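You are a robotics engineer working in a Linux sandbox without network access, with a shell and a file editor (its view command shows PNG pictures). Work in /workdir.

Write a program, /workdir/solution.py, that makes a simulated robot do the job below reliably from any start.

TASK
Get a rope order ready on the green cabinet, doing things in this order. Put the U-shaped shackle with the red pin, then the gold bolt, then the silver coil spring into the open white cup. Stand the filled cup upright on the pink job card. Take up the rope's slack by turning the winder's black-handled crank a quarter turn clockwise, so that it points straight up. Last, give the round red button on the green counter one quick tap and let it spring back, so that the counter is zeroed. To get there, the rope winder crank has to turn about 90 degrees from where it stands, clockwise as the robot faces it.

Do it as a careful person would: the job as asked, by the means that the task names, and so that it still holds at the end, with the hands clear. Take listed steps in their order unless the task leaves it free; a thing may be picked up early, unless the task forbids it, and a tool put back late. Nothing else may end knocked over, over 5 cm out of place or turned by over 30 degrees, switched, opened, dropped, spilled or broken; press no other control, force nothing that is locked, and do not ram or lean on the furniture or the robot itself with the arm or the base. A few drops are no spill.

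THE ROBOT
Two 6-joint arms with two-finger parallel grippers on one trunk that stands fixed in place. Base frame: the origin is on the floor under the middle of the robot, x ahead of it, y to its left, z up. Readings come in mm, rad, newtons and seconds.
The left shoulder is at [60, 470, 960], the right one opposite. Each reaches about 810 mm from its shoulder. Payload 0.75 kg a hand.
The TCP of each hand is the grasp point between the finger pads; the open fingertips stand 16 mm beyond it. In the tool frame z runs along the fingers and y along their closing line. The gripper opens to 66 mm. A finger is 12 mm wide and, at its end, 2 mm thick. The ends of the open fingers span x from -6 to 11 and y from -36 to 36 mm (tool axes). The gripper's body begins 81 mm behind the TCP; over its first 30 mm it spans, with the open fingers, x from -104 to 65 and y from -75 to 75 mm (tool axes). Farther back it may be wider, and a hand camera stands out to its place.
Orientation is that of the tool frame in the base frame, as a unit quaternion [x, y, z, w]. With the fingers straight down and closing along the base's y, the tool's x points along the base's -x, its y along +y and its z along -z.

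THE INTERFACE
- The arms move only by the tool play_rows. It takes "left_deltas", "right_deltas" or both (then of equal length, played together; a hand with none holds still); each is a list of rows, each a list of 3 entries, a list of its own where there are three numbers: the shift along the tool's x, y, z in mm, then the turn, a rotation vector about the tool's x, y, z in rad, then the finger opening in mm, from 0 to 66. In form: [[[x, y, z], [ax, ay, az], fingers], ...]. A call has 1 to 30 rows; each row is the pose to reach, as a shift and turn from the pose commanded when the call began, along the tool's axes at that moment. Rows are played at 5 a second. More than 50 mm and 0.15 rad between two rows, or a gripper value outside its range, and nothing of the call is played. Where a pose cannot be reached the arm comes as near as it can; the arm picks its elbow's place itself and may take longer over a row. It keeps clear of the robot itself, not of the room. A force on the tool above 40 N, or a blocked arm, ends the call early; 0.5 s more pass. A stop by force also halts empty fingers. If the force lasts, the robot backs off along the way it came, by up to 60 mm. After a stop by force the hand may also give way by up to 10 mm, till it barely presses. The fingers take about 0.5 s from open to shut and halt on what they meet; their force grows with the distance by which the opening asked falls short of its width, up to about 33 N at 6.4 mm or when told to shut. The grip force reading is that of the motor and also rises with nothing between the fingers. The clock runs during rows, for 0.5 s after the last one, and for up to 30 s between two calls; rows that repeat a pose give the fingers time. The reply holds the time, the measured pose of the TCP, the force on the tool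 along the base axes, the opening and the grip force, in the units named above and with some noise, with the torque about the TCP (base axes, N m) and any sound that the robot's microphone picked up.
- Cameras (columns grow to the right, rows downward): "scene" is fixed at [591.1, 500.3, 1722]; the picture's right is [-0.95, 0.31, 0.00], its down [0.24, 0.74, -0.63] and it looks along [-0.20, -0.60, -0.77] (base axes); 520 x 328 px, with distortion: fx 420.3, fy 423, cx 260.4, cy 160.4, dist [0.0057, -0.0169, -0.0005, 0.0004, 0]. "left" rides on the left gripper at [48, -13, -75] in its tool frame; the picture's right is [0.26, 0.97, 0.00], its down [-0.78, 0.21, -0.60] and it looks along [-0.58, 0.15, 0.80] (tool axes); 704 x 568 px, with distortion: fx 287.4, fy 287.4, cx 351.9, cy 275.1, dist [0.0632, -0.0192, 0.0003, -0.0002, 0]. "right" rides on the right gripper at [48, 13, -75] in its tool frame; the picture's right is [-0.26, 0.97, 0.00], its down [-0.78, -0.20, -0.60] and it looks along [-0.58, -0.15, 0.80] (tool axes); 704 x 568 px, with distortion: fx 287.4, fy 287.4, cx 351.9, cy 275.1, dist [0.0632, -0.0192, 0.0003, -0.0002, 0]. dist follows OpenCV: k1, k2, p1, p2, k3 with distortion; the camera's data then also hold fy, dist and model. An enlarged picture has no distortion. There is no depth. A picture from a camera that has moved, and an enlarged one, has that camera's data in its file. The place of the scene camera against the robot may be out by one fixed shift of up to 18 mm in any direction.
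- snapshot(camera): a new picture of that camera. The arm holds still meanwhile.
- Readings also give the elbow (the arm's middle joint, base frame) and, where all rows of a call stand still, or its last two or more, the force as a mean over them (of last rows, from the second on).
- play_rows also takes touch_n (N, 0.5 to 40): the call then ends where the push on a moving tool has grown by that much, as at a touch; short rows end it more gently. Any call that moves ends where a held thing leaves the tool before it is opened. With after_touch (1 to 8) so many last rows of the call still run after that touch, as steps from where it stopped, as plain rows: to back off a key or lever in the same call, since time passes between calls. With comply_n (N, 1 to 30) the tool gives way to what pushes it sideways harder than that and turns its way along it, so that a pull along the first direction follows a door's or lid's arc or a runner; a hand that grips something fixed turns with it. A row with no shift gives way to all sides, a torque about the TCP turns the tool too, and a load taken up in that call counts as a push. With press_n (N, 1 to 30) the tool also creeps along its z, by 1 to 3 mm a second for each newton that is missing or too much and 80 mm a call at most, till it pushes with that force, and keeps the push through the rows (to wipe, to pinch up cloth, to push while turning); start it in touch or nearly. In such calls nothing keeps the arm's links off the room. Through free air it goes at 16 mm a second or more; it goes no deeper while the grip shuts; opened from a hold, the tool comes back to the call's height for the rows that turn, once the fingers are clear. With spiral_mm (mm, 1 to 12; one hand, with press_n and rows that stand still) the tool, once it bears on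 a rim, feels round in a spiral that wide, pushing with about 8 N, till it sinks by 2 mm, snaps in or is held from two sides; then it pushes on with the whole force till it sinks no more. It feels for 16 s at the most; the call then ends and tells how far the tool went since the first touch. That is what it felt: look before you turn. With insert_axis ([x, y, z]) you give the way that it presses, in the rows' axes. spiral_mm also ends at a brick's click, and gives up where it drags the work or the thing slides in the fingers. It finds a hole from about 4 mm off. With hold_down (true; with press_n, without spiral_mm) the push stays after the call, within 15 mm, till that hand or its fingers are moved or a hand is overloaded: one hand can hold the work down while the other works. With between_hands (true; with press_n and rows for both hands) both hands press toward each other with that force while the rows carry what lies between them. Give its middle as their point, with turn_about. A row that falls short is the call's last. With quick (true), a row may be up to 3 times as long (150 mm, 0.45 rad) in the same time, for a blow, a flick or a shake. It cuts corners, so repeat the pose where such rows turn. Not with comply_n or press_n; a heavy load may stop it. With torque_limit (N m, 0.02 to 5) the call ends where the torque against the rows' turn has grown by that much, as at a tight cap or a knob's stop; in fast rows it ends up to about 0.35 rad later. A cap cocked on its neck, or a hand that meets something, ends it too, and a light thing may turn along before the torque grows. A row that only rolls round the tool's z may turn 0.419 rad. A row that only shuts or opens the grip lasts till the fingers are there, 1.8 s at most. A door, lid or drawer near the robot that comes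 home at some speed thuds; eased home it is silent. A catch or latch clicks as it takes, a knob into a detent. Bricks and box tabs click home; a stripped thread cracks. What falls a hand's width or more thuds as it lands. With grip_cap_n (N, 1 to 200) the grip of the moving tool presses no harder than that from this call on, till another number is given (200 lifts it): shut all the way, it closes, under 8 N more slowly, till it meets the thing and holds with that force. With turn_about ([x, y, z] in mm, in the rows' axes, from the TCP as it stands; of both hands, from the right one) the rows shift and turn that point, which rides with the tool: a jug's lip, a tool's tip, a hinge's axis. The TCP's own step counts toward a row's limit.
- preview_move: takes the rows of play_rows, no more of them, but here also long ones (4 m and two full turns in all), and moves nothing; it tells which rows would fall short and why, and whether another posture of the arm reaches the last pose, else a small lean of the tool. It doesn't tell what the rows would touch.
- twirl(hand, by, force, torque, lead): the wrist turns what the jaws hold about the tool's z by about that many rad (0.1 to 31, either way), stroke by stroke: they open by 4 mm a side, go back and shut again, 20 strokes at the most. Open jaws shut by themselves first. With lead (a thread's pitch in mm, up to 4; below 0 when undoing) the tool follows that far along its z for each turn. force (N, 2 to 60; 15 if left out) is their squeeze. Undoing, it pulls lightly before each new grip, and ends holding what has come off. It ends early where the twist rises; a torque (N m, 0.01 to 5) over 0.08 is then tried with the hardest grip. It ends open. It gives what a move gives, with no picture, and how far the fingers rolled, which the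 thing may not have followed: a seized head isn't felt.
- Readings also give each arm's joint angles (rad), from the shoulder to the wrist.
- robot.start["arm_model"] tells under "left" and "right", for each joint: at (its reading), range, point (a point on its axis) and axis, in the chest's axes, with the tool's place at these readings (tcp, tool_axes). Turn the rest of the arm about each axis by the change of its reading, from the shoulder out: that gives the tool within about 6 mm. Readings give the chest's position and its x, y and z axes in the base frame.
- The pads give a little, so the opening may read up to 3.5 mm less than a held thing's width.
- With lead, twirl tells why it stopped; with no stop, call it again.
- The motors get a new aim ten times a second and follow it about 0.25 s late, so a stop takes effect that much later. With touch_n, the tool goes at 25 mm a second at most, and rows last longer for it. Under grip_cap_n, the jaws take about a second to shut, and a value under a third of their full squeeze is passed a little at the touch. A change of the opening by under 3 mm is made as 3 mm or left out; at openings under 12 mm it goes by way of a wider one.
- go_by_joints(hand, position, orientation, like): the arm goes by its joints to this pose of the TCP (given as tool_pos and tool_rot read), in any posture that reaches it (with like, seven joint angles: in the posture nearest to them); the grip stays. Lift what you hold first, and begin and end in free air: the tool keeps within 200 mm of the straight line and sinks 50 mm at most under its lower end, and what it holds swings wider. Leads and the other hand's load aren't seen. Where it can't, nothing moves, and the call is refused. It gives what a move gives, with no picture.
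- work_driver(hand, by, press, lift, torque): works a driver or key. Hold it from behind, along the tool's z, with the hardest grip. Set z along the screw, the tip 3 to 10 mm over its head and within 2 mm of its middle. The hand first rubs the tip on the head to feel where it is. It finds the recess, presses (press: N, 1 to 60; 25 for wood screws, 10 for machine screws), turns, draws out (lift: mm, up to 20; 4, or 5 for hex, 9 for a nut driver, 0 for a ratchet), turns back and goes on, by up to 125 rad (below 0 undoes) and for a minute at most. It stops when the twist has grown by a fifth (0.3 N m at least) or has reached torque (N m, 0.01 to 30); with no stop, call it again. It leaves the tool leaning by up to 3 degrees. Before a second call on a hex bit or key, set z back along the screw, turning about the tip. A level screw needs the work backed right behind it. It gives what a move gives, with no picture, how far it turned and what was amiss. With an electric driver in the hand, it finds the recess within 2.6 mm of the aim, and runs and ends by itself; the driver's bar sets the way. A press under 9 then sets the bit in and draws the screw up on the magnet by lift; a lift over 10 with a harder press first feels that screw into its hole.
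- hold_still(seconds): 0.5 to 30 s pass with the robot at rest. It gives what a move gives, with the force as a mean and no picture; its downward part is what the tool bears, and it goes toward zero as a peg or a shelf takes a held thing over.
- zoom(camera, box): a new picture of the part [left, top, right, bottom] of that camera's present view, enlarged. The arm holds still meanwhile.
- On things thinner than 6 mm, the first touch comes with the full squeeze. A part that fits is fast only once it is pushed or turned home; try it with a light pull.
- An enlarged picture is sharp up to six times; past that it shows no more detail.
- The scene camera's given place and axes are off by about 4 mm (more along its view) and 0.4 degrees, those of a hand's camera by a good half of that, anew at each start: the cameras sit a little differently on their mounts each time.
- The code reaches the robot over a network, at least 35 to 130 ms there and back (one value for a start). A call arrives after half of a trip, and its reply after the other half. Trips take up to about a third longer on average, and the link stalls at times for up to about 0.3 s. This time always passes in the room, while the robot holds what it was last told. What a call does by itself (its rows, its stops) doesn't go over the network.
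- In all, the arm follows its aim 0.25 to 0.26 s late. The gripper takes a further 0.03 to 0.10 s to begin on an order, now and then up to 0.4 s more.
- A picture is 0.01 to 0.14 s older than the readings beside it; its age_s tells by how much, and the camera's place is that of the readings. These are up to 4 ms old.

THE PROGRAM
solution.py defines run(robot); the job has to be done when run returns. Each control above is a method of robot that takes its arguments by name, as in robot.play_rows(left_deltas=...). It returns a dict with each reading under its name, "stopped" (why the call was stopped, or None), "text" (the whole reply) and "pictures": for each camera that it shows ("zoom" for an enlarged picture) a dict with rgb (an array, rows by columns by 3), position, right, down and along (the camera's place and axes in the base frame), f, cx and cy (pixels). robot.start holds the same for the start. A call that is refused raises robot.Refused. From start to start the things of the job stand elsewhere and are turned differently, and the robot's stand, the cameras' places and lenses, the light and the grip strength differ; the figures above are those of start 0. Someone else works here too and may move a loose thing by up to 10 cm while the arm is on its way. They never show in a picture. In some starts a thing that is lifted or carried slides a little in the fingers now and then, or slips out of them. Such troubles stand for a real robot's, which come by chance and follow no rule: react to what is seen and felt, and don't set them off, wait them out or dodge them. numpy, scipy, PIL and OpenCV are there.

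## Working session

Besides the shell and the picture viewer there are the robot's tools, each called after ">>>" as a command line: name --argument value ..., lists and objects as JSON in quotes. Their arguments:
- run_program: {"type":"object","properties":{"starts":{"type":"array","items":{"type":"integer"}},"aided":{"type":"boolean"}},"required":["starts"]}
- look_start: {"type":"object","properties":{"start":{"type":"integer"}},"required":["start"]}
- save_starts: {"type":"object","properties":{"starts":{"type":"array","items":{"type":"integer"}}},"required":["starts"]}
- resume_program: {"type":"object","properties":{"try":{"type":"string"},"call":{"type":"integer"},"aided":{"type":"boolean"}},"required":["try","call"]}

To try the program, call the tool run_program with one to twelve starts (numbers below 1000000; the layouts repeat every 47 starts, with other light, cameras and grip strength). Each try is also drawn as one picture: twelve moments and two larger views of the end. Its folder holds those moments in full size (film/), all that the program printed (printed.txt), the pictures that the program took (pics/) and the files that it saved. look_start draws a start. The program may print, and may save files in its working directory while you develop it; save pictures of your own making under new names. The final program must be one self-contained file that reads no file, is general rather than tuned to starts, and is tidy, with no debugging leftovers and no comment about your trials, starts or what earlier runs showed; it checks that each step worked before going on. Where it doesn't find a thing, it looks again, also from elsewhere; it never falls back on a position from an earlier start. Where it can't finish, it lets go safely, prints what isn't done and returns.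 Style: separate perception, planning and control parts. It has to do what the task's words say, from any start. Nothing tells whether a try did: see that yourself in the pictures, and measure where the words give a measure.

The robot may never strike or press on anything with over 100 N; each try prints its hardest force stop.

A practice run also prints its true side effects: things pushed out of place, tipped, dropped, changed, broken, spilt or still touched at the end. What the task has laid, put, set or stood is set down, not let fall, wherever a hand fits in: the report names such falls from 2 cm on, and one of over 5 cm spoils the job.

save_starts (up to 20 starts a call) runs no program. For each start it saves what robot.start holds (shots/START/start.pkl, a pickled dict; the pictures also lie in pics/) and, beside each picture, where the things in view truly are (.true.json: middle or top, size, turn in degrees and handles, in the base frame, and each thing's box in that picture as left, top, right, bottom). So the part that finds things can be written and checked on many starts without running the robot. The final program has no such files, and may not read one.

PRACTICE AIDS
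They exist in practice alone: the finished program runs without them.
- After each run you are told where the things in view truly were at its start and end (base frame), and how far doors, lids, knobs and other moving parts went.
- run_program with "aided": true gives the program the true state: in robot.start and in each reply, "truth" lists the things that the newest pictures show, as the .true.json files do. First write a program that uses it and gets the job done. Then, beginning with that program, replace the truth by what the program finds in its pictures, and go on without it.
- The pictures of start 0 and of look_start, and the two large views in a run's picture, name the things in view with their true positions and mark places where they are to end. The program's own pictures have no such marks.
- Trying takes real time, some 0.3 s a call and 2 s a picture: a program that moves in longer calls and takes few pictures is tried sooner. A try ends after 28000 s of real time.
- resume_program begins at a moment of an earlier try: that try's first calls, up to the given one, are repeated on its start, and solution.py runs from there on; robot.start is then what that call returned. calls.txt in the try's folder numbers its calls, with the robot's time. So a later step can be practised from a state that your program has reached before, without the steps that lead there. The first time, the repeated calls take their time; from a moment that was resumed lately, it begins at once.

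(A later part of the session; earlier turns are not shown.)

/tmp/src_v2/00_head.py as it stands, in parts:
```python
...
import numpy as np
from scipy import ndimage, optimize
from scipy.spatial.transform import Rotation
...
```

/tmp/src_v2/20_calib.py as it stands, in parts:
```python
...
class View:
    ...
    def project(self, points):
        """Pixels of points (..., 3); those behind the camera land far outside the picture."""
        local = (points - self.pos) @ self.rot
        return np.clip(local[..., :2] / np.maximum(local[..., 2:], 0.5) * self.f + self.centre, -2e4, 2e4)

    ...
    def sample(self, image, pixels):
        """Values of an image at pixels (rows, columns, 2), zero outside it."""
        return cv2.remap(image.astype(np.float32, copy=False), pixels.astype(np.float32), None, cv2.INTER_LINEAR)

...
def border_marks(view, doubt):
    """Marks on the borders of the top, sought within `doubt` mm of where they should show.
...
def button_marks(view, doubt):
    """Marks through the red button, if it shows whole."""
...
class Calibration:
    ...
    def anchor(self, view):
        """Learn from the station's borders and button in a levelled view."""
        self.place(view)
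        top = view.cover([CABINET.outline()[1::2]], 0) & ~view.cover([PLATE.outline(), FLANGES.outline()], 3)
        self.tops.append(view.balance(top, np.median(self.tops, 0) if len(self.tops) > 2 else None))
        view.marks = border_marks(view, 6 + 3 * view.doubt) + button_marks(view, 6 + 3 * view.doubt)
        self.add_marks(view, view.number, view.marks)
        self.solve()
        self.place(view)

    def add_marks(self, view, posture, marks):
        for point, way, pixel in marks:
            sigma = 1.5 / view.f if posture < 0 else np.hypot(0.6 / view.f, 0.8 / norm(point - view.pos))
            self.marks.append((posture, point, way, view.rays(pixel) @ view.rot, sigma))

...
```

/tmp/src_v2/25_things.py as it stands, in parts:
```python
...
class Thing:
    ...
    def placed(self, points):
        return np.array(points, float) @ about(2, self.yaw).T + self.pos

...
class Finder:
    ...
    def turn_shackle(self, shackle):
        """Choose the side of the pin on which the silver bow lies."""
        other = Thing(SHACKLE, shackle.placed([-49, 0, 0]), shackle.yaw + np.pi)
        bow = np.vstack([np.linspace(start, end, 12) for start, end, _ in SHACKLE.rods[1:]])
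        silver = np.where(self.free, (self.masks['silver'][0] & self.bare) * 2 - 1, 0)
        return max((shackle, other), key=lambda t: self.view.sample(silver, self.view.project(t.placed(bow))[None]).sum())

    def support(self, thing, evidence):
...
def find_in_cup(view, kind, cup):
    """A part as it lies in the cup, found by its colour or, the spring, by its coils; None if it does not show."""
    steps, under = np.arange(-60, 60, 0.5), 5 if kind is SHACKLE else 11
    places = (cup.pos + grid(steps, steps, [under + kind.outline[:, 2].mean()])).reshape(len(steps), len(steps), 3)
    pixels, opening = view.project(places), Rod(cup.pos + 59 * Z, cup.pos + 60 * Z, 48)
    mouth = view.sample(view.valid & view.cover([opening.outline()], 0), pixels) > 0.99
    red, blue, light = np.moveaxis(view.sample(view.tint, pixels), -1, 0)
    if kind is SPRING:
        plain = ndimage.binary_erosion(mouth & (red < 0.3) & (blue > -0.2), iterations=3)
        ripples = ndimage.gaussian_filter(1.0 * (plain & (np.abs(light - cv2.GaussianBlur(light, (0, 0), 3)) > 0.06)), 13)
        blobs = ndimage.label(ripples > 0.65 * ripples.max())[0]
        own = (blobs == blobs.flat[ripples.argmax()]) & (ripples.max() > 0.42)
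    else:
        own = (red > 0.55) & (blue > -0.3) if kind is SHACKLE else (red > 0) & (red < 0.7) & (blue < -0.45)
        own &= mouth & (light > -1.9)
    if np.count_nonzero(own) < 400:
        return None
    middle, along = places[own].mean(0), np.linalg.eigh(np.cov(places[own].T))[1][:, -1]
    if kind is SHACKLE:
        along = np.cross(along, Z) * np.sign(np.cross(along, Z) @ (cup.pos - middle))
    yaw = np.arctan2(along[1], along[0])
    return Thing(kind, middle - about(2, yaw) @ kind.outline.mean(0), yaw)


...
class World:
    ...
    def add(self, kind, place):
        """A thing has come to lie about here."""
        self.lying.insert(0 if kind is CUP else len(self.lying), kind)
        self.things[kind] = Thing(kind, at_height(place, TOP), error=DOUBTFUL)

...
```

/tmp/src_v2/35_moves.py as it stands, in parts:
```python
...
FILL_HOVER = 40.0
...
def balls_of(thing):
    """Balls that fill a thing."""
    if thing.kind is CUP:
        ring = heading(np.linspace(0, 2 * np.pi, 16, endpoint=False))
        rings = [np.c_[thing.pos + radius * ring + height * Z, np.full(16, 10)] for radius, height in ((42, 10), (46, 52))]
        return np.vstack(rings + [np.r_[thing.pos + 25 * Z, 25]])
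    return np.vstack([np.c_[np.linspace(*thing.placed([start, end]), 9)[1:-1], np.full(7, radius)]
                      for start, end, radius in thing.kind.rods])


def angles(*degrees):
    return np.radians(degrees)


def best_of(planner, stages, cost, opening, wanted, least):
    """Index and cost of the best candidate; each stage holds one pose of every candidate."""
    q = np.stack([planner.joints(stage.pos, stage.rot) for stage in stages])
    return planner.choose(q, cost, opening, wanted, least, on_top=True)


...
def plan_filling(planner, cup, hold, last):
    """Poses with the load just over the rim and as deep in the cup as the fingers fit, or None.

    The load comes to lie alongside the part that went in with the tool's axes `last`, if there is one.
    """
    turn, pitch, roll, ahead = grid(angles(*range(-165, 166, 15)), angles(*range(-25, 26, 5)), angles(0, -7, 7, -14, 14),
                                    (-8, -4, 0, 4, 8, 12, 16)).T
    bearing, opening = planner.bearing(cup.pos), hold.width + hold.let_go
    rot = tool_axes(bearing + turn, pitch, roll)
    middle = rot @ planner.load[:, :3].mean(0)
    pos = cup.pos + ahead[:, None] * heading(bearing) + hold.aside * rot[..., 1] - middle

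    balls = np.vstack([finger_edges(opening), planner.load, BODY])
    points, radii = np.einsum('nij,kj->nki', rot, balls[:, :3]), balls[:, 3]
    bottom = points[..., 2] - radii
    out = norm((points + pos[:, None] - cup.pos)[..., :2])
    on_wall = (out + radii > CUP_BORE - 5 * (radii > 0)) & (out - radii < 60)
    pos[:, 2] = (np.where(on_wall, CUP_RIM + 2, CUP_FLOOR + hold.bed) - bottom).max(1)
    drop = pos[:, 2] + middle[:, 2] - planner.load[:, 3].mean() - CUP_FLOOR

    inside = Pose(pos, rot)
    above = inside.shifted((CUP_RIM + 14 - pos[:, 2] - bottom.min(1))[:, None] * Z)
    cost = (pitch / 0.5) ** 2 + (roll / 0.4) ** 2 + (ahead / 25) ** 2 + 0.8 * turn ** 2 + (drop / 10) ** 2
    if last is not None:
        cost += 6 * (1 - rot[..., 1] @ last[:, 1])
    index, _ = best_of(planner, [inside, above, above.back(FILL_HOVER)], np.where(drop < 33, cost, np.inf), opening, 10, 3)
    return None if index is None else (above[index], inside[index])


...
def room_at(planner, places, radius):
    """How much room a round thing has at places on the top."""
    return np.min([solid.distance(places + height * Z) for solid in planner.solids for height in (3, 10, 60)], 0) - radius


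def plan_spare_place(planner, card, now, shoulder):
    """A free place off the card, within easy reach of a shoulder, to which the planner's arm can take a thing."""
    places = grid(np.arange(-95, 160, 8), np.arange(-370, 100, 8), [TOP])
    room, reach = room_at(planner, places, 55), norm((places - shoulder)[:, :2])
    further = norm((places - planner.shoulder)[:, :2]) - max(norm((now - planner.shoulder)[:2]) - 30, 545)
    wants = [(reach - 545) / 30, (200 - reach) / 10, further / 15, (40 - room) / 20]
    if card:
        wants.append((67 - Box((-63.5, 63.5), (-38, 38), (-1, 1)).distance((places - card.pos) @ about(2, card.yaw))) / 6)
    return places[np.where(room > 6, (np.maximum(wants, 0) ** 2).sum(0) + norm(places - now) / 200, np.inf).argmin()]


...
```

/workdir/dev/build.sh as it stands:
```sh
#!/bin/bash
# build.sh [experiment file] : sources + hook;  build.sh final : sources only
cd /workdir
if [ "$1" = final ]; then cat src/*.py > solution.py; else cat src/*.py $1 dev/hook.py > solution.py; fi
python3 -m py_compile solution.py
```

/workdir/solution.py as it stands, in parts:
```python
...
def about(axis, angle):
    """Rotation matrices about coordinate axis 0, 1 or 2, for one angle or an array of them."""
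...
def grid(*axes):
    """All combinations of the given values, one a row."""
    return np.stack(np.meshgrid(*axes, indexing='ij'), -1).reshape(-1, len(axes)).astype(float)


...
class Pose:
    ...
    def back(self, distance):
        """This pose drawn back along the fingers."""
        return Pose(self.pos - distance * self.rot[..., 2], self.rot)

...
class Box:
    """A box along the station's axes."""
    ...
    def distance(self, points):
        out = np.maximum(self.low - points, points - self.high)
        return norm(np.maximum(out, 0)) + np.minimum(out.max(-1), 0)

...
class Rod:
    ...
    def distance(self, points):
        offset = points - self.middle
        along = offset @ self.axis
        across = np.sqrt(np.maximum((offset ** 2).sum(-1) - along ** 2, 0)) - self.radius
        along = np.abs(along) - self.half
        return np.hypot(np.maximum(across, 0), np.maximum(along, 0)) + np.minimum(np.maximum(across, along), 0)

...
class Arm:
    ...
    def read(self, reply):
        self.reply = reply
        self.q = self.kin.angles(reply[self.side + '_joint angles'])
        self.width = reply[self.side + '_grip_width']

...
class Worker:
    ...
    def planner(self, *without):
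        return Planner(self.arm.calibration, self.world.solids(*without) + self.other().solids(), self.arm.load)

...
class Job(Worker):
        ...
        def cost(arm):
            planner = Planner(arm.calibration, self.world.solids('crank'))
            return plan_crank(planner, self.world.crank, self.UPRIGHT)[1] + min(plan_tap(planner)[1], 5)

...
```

```bash
cd /workdir; python3 - <<'E'
import re
def sub(f,a,b):
    s=open(f).read(); assert s.count(a)==1,(f,a,s.count(a)); open(f,'w').write(s.replace(a,b))
f='src/25_things.py'
sub(f,"""        return max((shackle, other), key=lambda t: self.view.sample(silver, self.view.project(t.placed(bow))[None]).sum())
""","""        shown = [self.view.sample(silver, self.view.project(t.placed(bow))[None]).sum() for t in (shackle, other)]
        return other if shown[1] > shown[0] else shackle
""")
sub(f,"""        ripples = ndimage.gaussian_filter(1.0 * (plain & (np.abs(light - cv2.GaussianBlur(light, (0, 0), 3)) > 0.06)), 13)
""","""        uneven = np.abs(light - cv2.GaussianBlur(light, (0, 0), 3)) > 0.06
        ripples = ndimage.gaussian_filter(1.0 * (plain & uneven), 13)
""")
f='src/35_moves.py'
sub(f,"""        rings = [np.c_[thing.pos + radius * ring + height * Z, np.full(16, 10)] for radius, height in ((42, 10), (46, 52))]
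""","""        rings = [np.c_[thing.pos + radius * ring + up * Z, np.full(16, 10)] for radius, up in ((42, 10), (46, 52))]
""")
sub(f,"""    turn, pitch, roll, ahead = grid(angles(*range(-165, 166, 15)), angles(*range(-25, 26, 5)), angles(0, -7, 7, -14, 14),
                                    (-8, -4, 0, 4, 8, 12, 16)).T
""","""    turn, pitch, roll, ahead = grid(angles(*range(-165, 166, 15)), angles(*range(-25, 26, 5)),
                                    angles(0, -7, 7, -14, 14), (-8, -4, 0, 4, 8, 12, 16)).T
""")
sub(f,"""    index, _ = best_of(planner, [inside, above, above.back(FILL_HOVER)], np.where(drop < 33, cost, np.inf), opening, 10, 3)
""","""    cost[drop >= 33] = np.inf
    index, _ = best_of(planner, [inside, above, above.back(FILL_HOVER)], cost, opening, 10, 3)
""")
sub(f,"""    return np.min([solid.distance(places + height * Z) for solid in planner.solids for height in (3, 10, 60)], 0) - radius
""","""    return np.min([solid.distance(places + up * Z) for solid in planner.solids for up in (3, 10, 60)], 0) - radius
""")
sub(f,"""        wants.append((67 - Box((-63.5, 63.5), (-38, 38), (-1, 1)).distance((places - card.pos) @ about(2, card.yaw))) / 6)
""","""        off_card = Box((-63.5, 63.5), (-38, 38), (-1, 1)).distance((places - card.pos) @ about(2, card.yaw))
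        wants.append((67 - off_card) / 6)
""")
f='src/20_calib.py'
sub(f,"""        view.marks = border_marks(view, 6 + 3 * view.doubt) + button_marks(view, 6 + 3 * view.doubt)
        self.add_marks(view, view.number, view.marks)
""","""        doubt = 6 + 3 * view.doubt
        self.add_marks(view, view.number, border_marks(view, doubt) + button_marks(view, doubt))
""")
# normalise the blank lines between the files
import glob
fs=sorted(glob.glob('src/*.py'))
for i,f in enumerate(fs):
    s=open(f).read().strip('\n')+'\n'
    open(f,'w').write(s+('\n\n' if i<len(fs)-1 else ''))
E
dev/build.sh final; awk 'length>120{print FILENAME": "FNR": "length}' src/*.py; grep -n "\.marks" dev/*.py | head; python3 - <<'E'
import ast,collections,re
s=open('/workdir/solution.py').read()
t=ast.parse(s)
names=collections.Counter(re.findall(r'[A-Za-z_]\w*',s))
defs=set()
for n in ast.walk(t):
    if isinstance(n,(ast.FunctionDef,ast.ClassDef)): defs.add(n.name)
    if isinstance(n,ast.Name) and isinstance(n.ctx,ast.Store): defs.add(n.id)
    if isinstance(n,ast.Attribute) and isinstance(n.ctx,ast.Store): defs.add(n.attr)
    if isinstance(n,ast.alias): defs.add(n.asname or n.name)
    if isinstance(n,ast.arg): defs.add(n.arg)
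print([d for d in defs if names[d]<2])
# unused locals / args
for fn in ast.walk(t):
    if isinstance(fn,ast.FunctionDef):
        st={n.id for n in ast.walk(fn) if isinstance(n,ast.Name) and isinstance(n.ctx,ast.Store)}|{a.arg for a in fn.args.args}
        ld={n.id for n in ast.walk(fn) if isinstance(n,ast.Name) and isinstance(n.ctx,ast.Load)}
        u=st-ld-{'_','self'}
        if u: print(fn.name,u)
# attributes only stored
sto={n.attr for n in ast.walk(t) if isinstance(n,ast.Attribute) and isinstance(n.ctx,ast.Store)}
lod={n.attr for n in ast.walk(t) if isinstance(n,ast.Attribute) and isinstance(n.ctx,ast.Load)}
print(sto-lod)
print(len(s.split('\n')), s.count('\n\n\n\n'))
E
dev/build.sh
```

```text
dev/off.py:14:    for m in v.marks: cv2.circle(im,tuple(m[2].astype(int)),7,(255,0,255),2)
dev/off.py:38:            if verbose: print(v.name,'innov',v.pos-pp,np.degrees(S.to_rotvec(v.rot@pr.T)),len(v.marks),'%.1f'%v.doubt)
dev/t25.py:10:        v=C.level(p,last['right_grip_width']); a=v.pos.copy(); C.anchor(v); print(n,v.pos,v.pos-a,len(v.marks),np.degrees(C.state[:6]),C.state[6:12]+np.r_[pv,0,0,0])
dev/t25.py:18:v.marks=[]; im=draw_model(v,im)
dev/t25.py:19:v=C.level(p,42); C.anchor(v); print('after',v.pos,np.degrees(S.to_rotvec(v.rot@r0.T)),len(v.marks))
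['optimize', '__getitem__']
set()
1776 0
```

```bash
cd /workdir; sed -i 's/from scipy import ndimage, optimize/from scipy import ndimage/' src/00_head.py; dev/build.sh; rm -rf /tmp/src_v3; cp -r src /tmp/src_v3; grep -n optimize solution.py
```

```text
(no output)
```

>>> run_program --starts '[33,34,35,36,38,39]'

```text
start 33: the program ran to its end; ended at 213 s after 175 calls; force stops 0; side effects: none; picture: runs/030_start33/film.png
truly, at the start (base frame, mm): shackle middle [276.0, -387.0, 885.0], turned 167.0 degrees; stain cup middle [581.0, -146.0, 910.0], turned -69.0 degrees; hex bolt middle [276.0, -244.0, 891.0], turned -41.0 degrees; coil spring middle [423.0, -218.0, 889.0], turned 12.0 degrees; index card middle [463.0, -325.0, 881.0], turned 91.0 degrees; rope winder crank middle [484.0, 12.0, 1050.0], turned to 90.0 degrees (shut 0.0, open 360.0); counter reset button middle [411.0, 195.0, 935.0], slid to -0.0 (shut 0.0, open 6.0); rope reel middle [530.0, 200.0, 1180.0], turned to 55.8 degrees (shut 0.0, open 360.0); stock spares drawer middle [362.0, -293.0, 778.0], slid to 0.0 (shut 0.0, open 288.0); stock pliers drawer middle [362.0, 193.0, 778.0], slid to 0.0 (shut 0.0, open 288.0); stock drivers drawer middle [362.0, -50.0, 778.0], slid to 0.0 (shut 0.0, open 288.0); new oil filter middle [609.0, -300.0, 918.0], turned -90.0 degrees; organizer m4 drawer middle [546.0, -557.0, 1229.0], slid to -0.0 (shut 0.0, open 116.0)
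truly, at the end (base frame, mm): shackle middle [463.0, -324.0, 892.0], turned -155.0 degrees; stain cup middle [460.0, -327.0, 912.0], turned -105.0 degrees; hex bolt middle [453.0, -306.0, 908.0], turned 10.0 degrees; coil spring middle [464.0, -344.0, 906.0], turned 24.0 degrees; index card middle [464.0, -320.0, 881.0], turned 91.0 degrees; rope winder crank middle [484.0, 10.0, 1052.0], turned to 184.1 degrees (shut 0.0, open 360.0); counter reset button middle [411.0, 195.0, 935.0], slid to -0.0 (shut 0.0, open 6.0); hex nut middle [356.0, -612.0, 886.0], turned -81.0 degrees; rope reel middle [530.0, 200.0, 1180.0], turned to 114.1 degrees (shut 0.0, open 360.0); stock spares drawer middle [362.0, -293.0, 778.0], slid to 0.0 (shut 0.0, open 288.0); hex nut middle [320.0, -650.0, 886.0], turned -108.0 degrees; organizer m4 drawer middle [546.0, -557.0, 1229.0], slid to -0.0 (shut 0.0, open 116.0); stock pliers drawer middle [362.0, 193.0, 778.0], slid to 0.0 (shut 0.0, open 288.0); hex nut middle [360.0, -678.0, 886.0], turned -70.0 degrees; nut bin middle [500.0, -600.0, 917.0], turned -90.0 degrees; stock bits drawer middle [362.0, -607.0, 778.0], slid to 0.0 (shut 0.0, open 288.0)
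truly, parts that move: rope winder crank turns from 0 (shut) to 360 (open) degrees: 90 at the start, 88.9 to 184.1 on the way, 184.1 at the end; counter reset button slides from 0 (shut) to 6 (open) mm: -0 at the start, -0 to -0 on the way, -0 at the end; rope reel turns from 0 (shut) to 360 (open) degrees: 55.8 at the start, 55.1 to 114.1 on the way, 114.1 at the end; stock spares drawer slides from 0 (shut) to 288 (open) mm: 0 at the start, 0 to 0 on the way, 0 at the end; stock pliers drawer slides from 0 (shut) to 288 (open) mm: 0 at the start, 0 to 0 on the way, 0 at the end; stock drivers drawer slides from 0 (shut) to 288 (open) mm: 0 at the start, 0 to 0 on the way, 0 at the end; organizer m4 drawer slides from 0 (shut) to 116 (open) mm: -0 at the start, -0 to -0 on the way, -0 at the end; stock sprockets drawer slides from 0 (shut) to 288 (open) mm: 0 at the start, 0 to 0 on the way, 0 at the end
Trouble: the fingers missed the cup
   [call 170: heard: click]

start 34: the program ran to its end; ended at 422 s after 333 calls; force stops 0; side effects: none; picture: runs/030_start34/film.png
truly, at the start (base frame, mm): shackle middle [396.0, -181.0, 885.0], turned -91.0 degrees; stain cup middle [600.0, -58.0, 910.0], turned 24.0 degrees; hex bolt middle [439.0, -55.0, 891.0], turned 79.0 degrees; coil spring middle [484.0, -89.0, 889.0], turned -86.0 degrees; index card middle [473.0, -229.0, 881.0], turned -102.0 degrees; rope winder crank middle [584.0, 112.0, 1050.0], turned to 90.0 degrees (shut 0.0, open 360.0); counter reset button middle [511.0, 295.0, 935.0], slid to -0.0 (shut 0.0, open 6.0); hex nut middle [420.0, -550.0, 886.0], turned -108.0 degrees; hex nut middle [456.0, -512.0, 886.0], turned -81.0 degrees; hex nut middle [460.0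, -578.0, 886.0], turned -70.0 degrees; organizer m4 drawer middle [646.0, -457.0, 1229.0], slid to -0.0 (shut 0.0, open 116.0); organizer m5 drawer middle [646.0, -538.0, 1229.0], slid to 0.0 (shut 0.0, open 116.0); nut bin middle [600.0, -500.0, 917.0], turned -90.0 degrees; rope reel middle [630.0, 300.0, 1180.0], turned to 55.8 degrees (shut 0.0, open 360.0); flat washer middle [420.0, -750.0, 882.0], turned -96.0 degrees; stock bits drawer middle [462.0, -507.0, 778.0], slid to 0.0 (shut 0.0, open 288.0)
truly, at the end (base frame, mm): shackle middle [474.0, -234.0, 892.0], turned -147.0 degrees; stain cup middle [473.0, -226.0, 912.0], turned 41.0 degrees; hex bolt middle [464.0, -206.0, 905.0], turned 32.0 degrees; coil spring middle [483.0, -235.0, 907.0], turned -179.0 degrees; index card middle [477.0, -227.0, 881.0], turned -102.0 degrees; rope winder crank middle [584.0, 110.0, 1052.0], turned to 181.1 degrees (shut 0.0, open 360.0); counter reset button middle [511.0, 295.0, 935.0], slid to -0.0 (shut 0.0, open 6.0); rope reel middle [630.0, 300.0, 1180.0], turned to 112.3 degrees (shut 0.0, open 360.0); hex nut middle [456.0, -512.0, 886.0], turned -81.0 degrees; new oil filter middle [620.0, -200.0, 917.0], turned -90.0 degrees; stock spares drawer middle [462.0, -193.0, 778.0], slid to 0.0 (shut 0.0, open 288.0); hex nut middle [420.0, -550.0, 886.0], turned -108.0 degrees; stock pliers drawer middle [462.0, 293.0, 778.0], slid to 0.0 (shut 0.0, open 288.0); organizer m4 drawer middle [646.0, -457.0, 1229.0], slid to -0.0 (shut 0.0, open 116.0); hex nut middle [460.0, -578.0, 886.0], turned -70.0 degrees; nut bin middle [600.0, -500.0, 917.0], turned -90.0 degrees
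truly, parts that move: rope winder crank turns from 0 (shut) to 360 (open) degrees: 90 at the start, 89.1 to 181.1 on the way, 181.1 at the end; counter reset button slides from 0 (shut) to 6 (open) mm: -0 at the start, -0 to -0 on the way, -0 at the end; organizer m4 drawer slides from 0 (shut) to 116 (open) mm: -0 at the start, -0 to -0 on the way, -0 at the end; organizer m5 drawer slides from 0 (shut) to 116 (open) mm: 0 at the start, 0 to 0 on the way, 0 at the end; rope reel turns from 0 (shut) to 360 (open) degrees: 55.8 at the start, 55.2 to 112.3 on the way, 112.3 at the end; stock bits drawer slides from 0 (shut) to 288 (open) mm: 0 at the start, 0 to 0 on the way, 0 at the end; stock pliers drawer slides from 0 (shut) to 288 (open) mm: 0 at the start, 0 to 0 on the way, 0 at the end; stock spares drawer slides from 0 (shut) to 288 (open) mm: 0 at the start, 0 to 0 on the way, 0 at the end
   [call 55 stopped: stopped in row 6 (right hand): the held thing left the tool; the commanded pose is now the measured one]
Trouble: what was held slipped out of the fingers
   [call 56 stopped: stopped (right hand): the held thing left the tool; the commanded pose is now the measured one]
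Trouble: the fingers missed the cup
   [call 328: heard: click]

start 35: the program ran to its end; ended at 165 s after 132 calls; force stops 0; side effects: none; picture: runs/030_start35/film.png
truly, at the start (base frame, mm): shackle middle [367.0, -365.0, 885.0], turned -137.0 degrees; stain cup middle [537.0, -170.0, 910.0], turned -3.0 degrees; hex bolt middle [291.0, -76.0, 891.0], turned -81.0 degrees; coil spring middle [371.0, -38.0, 889.0], turned -157.0 degrees; index card middle [471.0, -334.0, 881.0], turned 103.0 degrees; rope winder crank middle [484.0, 12.0, 1050.0], turned to 90.0 degrees (shut 0.0, open 360.0); counter reset button middle [411.0, 195.0, 935.0], slid to -0.0 (shut 0.0, open 6.0); rope reel middle [530.0, 200.0, 1180.0], turned to 55.8 degrees (shut 0.0, open 360.0); stock pliers drawer middle [362.0, 193.0, 778.0], slid to 0.0 (shut 0.0, open 288.0); new oil filter middle [591.0, -300.0, 917.0], turned -90.0 degrees; stock drivers drawer middle [362.0, -50.0, 778.0], slid to 0.0 (shut 0.0, open 288.0); stock spares drawer middle [362.0, -293.0, 778.0], slid to 0.0 (shut 0.0, open 288.0); organizer m4 drawer middle [546.0, -557.0, 1229.0], slid to -0.0 (shut 0.0, open 116.0)
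truly, at the end (base frame, mm): shackle middle [478.0, -341.0, 892.0], turned -170.0 degrees; stain cup middle [473.0, -339.0, 912.0], turned -24.0 degrees; hex bolt middle [478.0, -334.0, 908.0], turned 172.0 degrees; coil spring middle [479.0, -356.0, 907.0], turned 165.0 degrees; index card middle [472.0, -332.0, 881.0], turned 103.0 degrees; rope winder crank middle [484.0, 10.0, 1052.0], turned to 180.6 degrees (shut 0.0, open 360.0); counter reset button middle [411.0, 195.0, 935.0], slid to -0.0 (shut 0.0, open 6.0); rope reel middle [530.0, 200.0, 1180.0], turned to 112.0 degrees (shut 0.0, open 360.0); stock spares drawer middle [362.0, -293.0, 778.0], slid to 0.0 (shut 0.0, open 288.0); hex nut middle [356.0, -612.0, 886.0], turned -81.0 degrees; hex nut middle [320.0, -650.0, 886.0], turned -108.0 degrees; stock pliers drawer middle [362.0, 193.0, 778.0], slid to 0.0 (shut 0.0, open 288.0); organizer m4 drawer middle [546.0, -557.0, 1229.0], slid to -0.0 (shut 0.0, open 116.0); new oil filter middle [591.0, -300.0, 917.0], turned -90.0 degrees; organizer 5/16 drawer middle [546.0, -557.0, 1295.0], slid to 0.0 (shut 0.0, open 116.0); nut bin middle [500.0, -600.0, 917.0], turned -90.0 degrees
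truly, parts that move: rope winder crank turns from 0 (shut) to 360 (open) degrees: 90 at the start, 88.9 to 180.6 on the way, 180.6 at the end; counter reset button slides from 0 (shut) to 6 (open) mm: -0 at the start, -0 to -0 on the way, -0 at the end; rope reel turns from 0 (shut) to 360 (open) degrees: 55.8 at the start, 55.1 to 112 on the way, 112 at the end; stock pliers drawer slides from 0 (shut) to 288 (open) mm: 0 at the start, 0 to 0 on the way, 0 at the end; stock drivers drawer slides from 0 (shut) to 288 (open) mm: 0 at the start, 0 to 0 on the way, 0 at the end; stock spares drawer slides from 0 (shut) to 288 (open) mm: 0 at the start, 0 to 0 on the way, 0 at the end; organizer m4 drawer slides from 0 (shut) to 116 (open) mm: -0 at the start, -0 to -0 on the way, -0 at the end; organizer 5/16 drawer slides from 0 (shut) to 116 (open) mm: 0 at the start, 0 to 0 on the way, 0 at the end
   [call 127: heard: click]

start 36: the program ran to its end; ended at 211 s after 160 calls; force stops 0; side effects: none; picture: runs/030_start36/film.png
truly, at the start (base frame, mm): shackle middle [407.0, -276.0, 885.0], turned -56.0 degrees; stain cup middle [511.0, -84.0, 910.0], turned -104.0 degrees; hex bolt middle [441.0, -178.0, 891.0], turned 176.0 degrees; coil spring middle [396.0, 95.0, 889.0], turned 65.0 degrees; index card middle [530.0, -235.0, 881.0], turned 90.0 degrees; rope winder crank middle [584.0, 112.0, 1050.0], turned to 90.0 degrees (shut 0.0, open 360.0); counter reset button middle [511.0, 295.0, 935.0], slid to -0.0 (shut 0.0, open 6.0); hex nut middle [420.0, -550.0, 886.0], turned -108.0 degrees; hex nut middle [456.0, -512.0, 886.0], turned -81.0 degrees; hex nut middle [460.0, -578.0, 886.0], turned -70.0 degrees; organizer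 m4 drawer middle [646.0, -457.0, 1229.0], slid to -0.0 (shut 0.0, open 116.0); organizer m5 drawer middle [646.0, -538.0, 1229.0], slid to 0.0 (shut 0.0, open 116.0); organizer 5/16 drawer middle [646.0, -457.0, 1295.0], slid to 0.0 (shut 0.0, open 116.0); organizer m6 drawer middle [646.0, -619.0, 1229.0], slid to 0.0 (shut 0.0, open 116.0); nut bin middle [600.0, -500.0, 917.0], turned -90.0 degrees; rope reel middle [630.0, 300.0, 1180.0], turned to 55.8 degrees (shut 0.0, open 360.0)
truly, at the end (base frame, mm): shackle middle [534.0, -229.0, 892.0], turned -149.0 degrees; stain cup middle [529.0, -229.0, 912.0], turned -108.0 degrees; hex bolt middle [523.0, -208.0, 907.0], turned -174.0 degrees; coil spring middle [533.0, -242.0, 906.0], turned -4.0 degrees; index card middle [531.0, -235.0, 881.0], turned 90.0 degrees; rope winder crank middle [584.0, 110.0, 1052.0], turned to 178.6 degrees (shut 0.0, open 360.0); counter reset button middle [511.0, 295.0, 935.0], slid to -0.0 (shut 0.0, open 6.0); rope reel middle [630.0, 300.0, 1180.0], turned to 110.7 degrees (shut 0.0, open 360.0); hex nut middle [456.0, -512.0, 886.0], turned -81.0 degrees; stock spares drawer middle [462.0, -193.0, 778.0], slid to 0.0 (shut 0.0, open 288.0); hex nut middle [420.0, -550.0, 886.0], turned -108.0 degrees; new oil filter middle [650.0, -235.0, 917.0], turned -90.0 degrees; stock pliers drawer middle [462.0, 293.0, 778.0], slid to 0.0 (shut 0.0, open 288.0); organizer m4 drawer middle [646.0, -457.0, 1229.0], slid to -0.0 (shut 0.0, open 116.0); hex nut middle [460.0, -578.0, 886.0], turned -70.0 degrees; organizer 5/16 drawer middle [646.0, -457.0, 1295.0], slid to 0.0 (shut 0.0, open 116.0)
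truly, parts that move: rope winder crank turns from 0 (shut) to 360 (open) degrees: 90 at the start, 88.5 to 178.6 on the way, 178.6 at the end; counter reset button slides from 0 (shut) to 6 (open) mm: -0 at the start, -0 to -0 on the way, -0 at the end; organizer m4 drawer slides from 0 (shut) to 116 (open) mm: -0 at the start, -0 to -0 on the way, -0 at the end; organizer m5 drawer slides from 0 (shut) to 116 (open) mm: 0 at the start, 0 to 0 on the way, 0 at the end; organizer 5/16 drawer slides from 0 (shut) to 116 (open) mm: 0 at the start, 0 to 0 on the way, 0 at the end; organizer m6 drawer slides from 0 (shut) to 116 (open) mm: 0 at the start, 0 to 0 on the way, 0 at the end; rope reel turns from 0 (shut) to 360 (open) degrees: 55.8 at the start, 54.8 to 110.7 on the way, 110.7 at the end; stock spares drawer slides from 0 (shut) to 288 (open) mm: 0 at the start, 0 to 0 on the way, 0 at the end
   [call 155: heard: click]

start 38: the program ran to its end; ended at 195 s after 156 calls; force stops 0; side effects: none; picture: runs/030_start38/film.png
truly, at the start (base frame, mm): shackle middle [467.0, -276.0, 885.0], turned 58.0 degrees; stain cup middle [592.0, -180.0, 910.0], turned -20.0 degrees; hex bolt middle [390.0, -288.0, 891.0], turned -115.0 degrees; coil spring middle [413.0, 8.0, 889.0], turned -101.0 degrees; index card middle [583.0, -374.0, 881.0], turned -99.0 degrees; rope winder crank middle [584.0, 12.0, 1050.0], turned to 90.0 degrees (shut 0.0, open 360.0); counter reset button middle [511.0, 195.0, 935.0], slid to -0.0 (shut 0.0, open 6.0); rope reel middle [630.0, 200.0, 1180.0], turned to 55.8 degrees (shut 0.0, open 360.0); stock spares drawer middle [462.0, -293.0, 778.0], slid to 0.0 (shut 0.0, open 288.0); stock pliers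 drawer middle [462.0, 193.0, 778.0], slid to 0.0 (shut 0.0, open 288.0); carburetor middle [417.0, -348.0, 763.0], turned -84.0 degrees; screwdriver middle [461.0, 44.0, 746.0], turned 0.0 degrees; screwdriver middle [497.0, -101.0, 746.0], turned 21.0 degrees; stock drivers drawer middle [462.0, -50.0, 778.0], slid to 0.0 (shut 0.0, open 288.0)
truly, at the end (base frame, mm): shackle middle [585.0, -378.0, 892.0], turned 12.0 degrees; stain cup middle [584.0, -373.0, 912.0], turned -28.0 degrees; hex bolt middle [588.0, -351.0, 906.0], turned 170.0 degrees; coil spring middle [587.0, -386.0, 907.0], turned 167.0 degrees; index card middle [587.0, -375.0, 881.0], turned -99.0 degrees; rope winder crank middle [584.0, 10.0, 1052.0], turned to 180.6 degrees (shut 0.0, open 360.0); counter reset button middle [511.0, 195.0, 935.0], slid to -0.0 (shut 0.0, open 6.0); hex nut middle [456.0, -612.0, 886.0], turned -81.0 degrees; rope reel middle [630.0, 200.0, 1180.0], turned to 112.0 degrees (shut 0.0, open 360.0); hex nut middle [420.0, -650.0, 886.0], turned -108.0 degrees; stock spares drawer middle [462.0, -293.0, 778.0], slid to 0.0 (shut 0.0, open 288.0); organizer m4 drawer middle [646.0, -557.0, 1229.0], slid to -0.0 (shut 0.0, open 116.0); stock pliers drawer middle [462.0, 193.0, 778.0], slid to 0.0 (shut 0.0, open 288.0); hex nut middle [460.0, -678.0, 886.0], turned -70.0 degrees; nut bin middle [600.0, -600.0, 917.0], turned -90.0 degrees; organizer 5/16 drawer middle [646.0, -557.0, 1295.0], slid to 0.0 (shut 0.0, open 116.0)
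truly, parts that move: rope winder crank turns from 0 (shut) to 360 (open) degrees: 90 at the start, 88.2 to 180.6 on the way, 180.6 at the end; counter reset button slides from 0 (shut) to 6 (open) mm: -0 at the start, -0 to -0 on the way, -0 at the end; rope reel turns from 0 (shut) to 360 (open) degrees: 55.8 at the start, 54.7 to 112 on the way, 112 at the end; stock spares drawer slides from 0 (shut) to 288 (open) mm: 0 at the start, 0 to 0 on the way, 0 at the end; stock pliers drawer slides from 0 (shut) to 288 (open) mm: 0 at the start, 0 to 0 on the way, 0 at the end; stock drivers drawer slides from 0 (shut) to 288 (open) mm: 0 at the start, 0 to 0 on the way, 0 at the end; organizer m4 drawer slides from 0 (shut) to 116 (open) mm: -0 at the start, -0 to -0 on the way, -0 at the end; organizer 5/16 drawer slides from 0 (shut) to 116 (open) mm: 0 at the start, 0 to 0 on the way, 0 at the end
   [call 151: heard: click]

start 39: the program ran to its end; ended at 251 s after 208 calls; force stops 0; side effects: job card was pushed out of place; picture: runs/030_start39/film.png
truly, at the start (base frame, mm): shackle middle [319.0, -300.0, 885.0], turned -10.0 degrees; stain cup middle [561.0, -158.0, 910.0], turned -60.0 degrees; hex bolt middle [302.0, -194.0, 891.0], turned 64.0 degrees; coil spring middle [416.0, -216.0, 889.0], turned 58.0 degrees; index card middle [407.0, -342.0, 881.0], turned 103.0 degrees; rope winder crank middle [484.0, 12.0, 1050.0], turned to 90.0 degrees (shut 0.0, open 360.0); counter reset button middle [411.0, 195.0, 935.0], slid to -0.0 (shut 0.0, open 6.0); rope reel middle [530.0, 200.0, 1180.0], turned to 55.8 degrees (shut 0.0, open 360.0); new oil filter middle [550.0, -328.0, 917.0], turned -90.0 degrees; stock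 spares drawer middle [362.0, -293.0, 778.0], slid to 0.0 (shut 0.0, open 288.0); stock pliers drawer middle [362.0, 193.0, 778.0], slid to 0.0 (shut 0.0, open 288.0); stock drivers drawer middle [362.0, -50.0, 778.0], slid to 0.0 (shut 0.0, open 288.0); organizer m4 drawer middle [546.0, -557.0, 1229.0], slid to -0.0 (shut 0.0, open 116.0)
truly, at the end (base frame, mm): shackle middle [439.0, -389.0, 892.0], turned 16.0 degrees; stain cup middle [440.0, -391.0, 912.0], turned -77.0 degrees; hex bolt middle [438.0, -372.0, 908.0], turned 13.0 degrees; coil spring middle [453.0, -416.0, 898.0], turned 28.0 degrees; index card middle [434.0, -399.0, 881.0], turned 105.0 degrees; rope winder crank middle [484.0, 10.0, 1052.0], turned to 184.8 degrees (shut 0.0, open 360.0); counter reset button middle [411.0, 195.0, 935.0], slid to -0.0 (shut 0.0, open 6.0); rope reel middle [530.0, 200.0, 1180.0], turned to 114.6 degrees (shut 0.0, open 360.0); stock spares drawer middle [362.0, -293.0, 778.0], slid to 0.0 (shut 0.0, open 288.0); hex nut middle [356.0, -612.0, 886.0], turned -81.0 degrees; new oil filter middle [550.0, -328.0, 917.0], turned -90.0 degrees; stock pliers drawer middle [362.0, 193.0, 778.0], slid to 0.0 (shut 0.0, open 288.0); organizer m4 drawer middle [546.0, -557.0, 1229.0], slid to -0.0 (shut 0.0, open 116.0); nut bin middle [500.0, -600.0, 917.0], turned -90.0 degrees; organizer 5/16 drawer middle [546.0, -557.0, 1295.0], slid to 0.0 (shut 0.0, open 116.0); stock bits drawer middle [362.0, -607.0, 778.0], slid to 0.0 (shut 0.0, open 288.0)
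truly, parts that move: rope winder crank turns from 0 (shut) to 360 (open) degrees: 90 at the start, 87.5 to 184.8 on the way, 184.8 at the end; counter reset button slides from 0 (shut) to 6 (open) mm: -0 at the start, -0 to -0 on the way, -0 at the end; rope reel turns from 0 (shut) to 360 (open) degrees: 55.8 at the start, 54.2 to 114.6 on the way, 114.6 at the end; stock spares drawer slides from 0 (shut) to 288 (open) mm: 0 at the start, 0 to 0 on the way, 0 at the end; stock pliers drawer slides from 0 (shut) to 288 (open) mm: 0 at the start, 0 to 0 on the way, 0 at the end; stock drivers drawer slides from 0 (shut) to 288 (open) mm: 0 at the start, 0 to 0 on the way, 0 at the end; organizer m4 drawer slides from 0 (shut) to 116 (open) mm: -0 at the start, -0 to -0 on the way, -0 at the end; organizer 5/16 drawer slides from 0 (shut) to 116 (open) mm: 0 at the start, 0 to 0 on the way, 0 at the end
   [call 39 stopped: stopped in row 4 (right hand): the held thing left the tool; the commanded pose is now the measured one]
Trouble: what was held slipped out of the fingers
   [call 52 stopped: stopped in row 6 (right hand): the held thing left the tool; the commanded pose is now the measured one]
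Trouble: what was held slipped out of the fingers
   [call 203: heard: click]
```

```bash
cd /workdir; cat dev/jumps.py; python3 dev/jumps.py 030; cat dev/calls.py dev/pics.py; ls runs/030_start39 runs/030_start39/film; cat runs/030_start39/printed.txt
```

```text
import sys,pickle,glob,numpy as np
for pat in sys.argv[1:]:
  for d in sorted(glob.glob('/workdir/runs/%s*'%pat)):
    try: V=pickle.load(open(d+'/views.pkl','rb'))
    except Exception: continue
    last={}; out=[]
    for v in V:
        for k in list(last):
            if k not in v['before'] or (v['before'][k][2]==25 and np.linalg.norm(v['before'][k][0]-last[k])>1e-6): del last[k]
        for k,(p,y,e,s) in v['after'].items():
            if e<13:
                if k in last and np.linalg.norm(p-last[k])>14: out.append('%s@%d:%d'%(k,v['call'],np.linalg.norm(p-last[k])))
                last[k]=p
    print(d.split('/')[-1],out)
030_start33 ['cup@27:82']
030_start34 ['cup@73:98']
030_start35 []
030_start36 []
030_start38 ['cup@50:57']
030_start39 ['card@43:62']
from off import *
run=sys.argv[1]; a,b=int(sys.argv[2]),int(sys.argv[3]); h=sys.argv[4] if len(sys.argv)>4 else 'right'
np.set_printoptions(precision=1)
L=pickle.load(open('/workdir/runs/%s/log.pkl'%run,'rb'))
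for n,name,k,r in L:
    if a<=n<=b:
        if 'time' not in r: print(n,name); continue
        d=k.get(h+'_deltas')
        print(n,name[:4],'%.1f'%r['time'],len(d) if d else '',np.array(d[-1][0]) if d else '','%.0f'%d[-1][2] if d else '',{x:y for x,y in k.items() if x in('touch_n','quick')} or '','p',np.array(r[h+'_tool_pos']),'F',np.array(r[h+'_wrist_force']),'w',r[h+'_grip_width'],'q3 %.2f'%r[h+'_joint angles'][3],(r['stopped'] or '')[:int(os.environ.get('W',400))])
from off import *
F=files(sys.argv[1]); sel=eval(sys.argv[2]); cols=int(sys.argv[3]) if len(sys.argv)>3 else 4; w=int(sys.argv[4]) if len(sys.argv)>4 else 352
sel=[n for n in F if n in sel]
sheet([cv2.imread(F[n]) for n in sel],'../view/a.png',cols,w,['call %d'%n for n in sel]); print(sel)
runs/030_start39:
calls.txt
film
film.png
log.pkl
pics
printed.txt
solution.py
views.pkl

runs/030_start39/film:
00_0s.png
01_17s.png
02_35s.png
03_57s.png
04_73s.png
05_91s.png
06_109s.png
07_130s.png
08_154s.png
09_190s.png
10_224s.png
11_251s.png
   [call 39 stopped: stopped in row 4 (right hand): the held thing left the tool; the commanded pose is now the measured one]
Trouble: what was held slipped out of the fingers
   [call 52 stopped: stopped in row 6 (right hand): the held thing left the tool; the commanded pose is now the measured one]
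Trouble: what was held slipped out of the fingers
   [call 203: heard: click]
```

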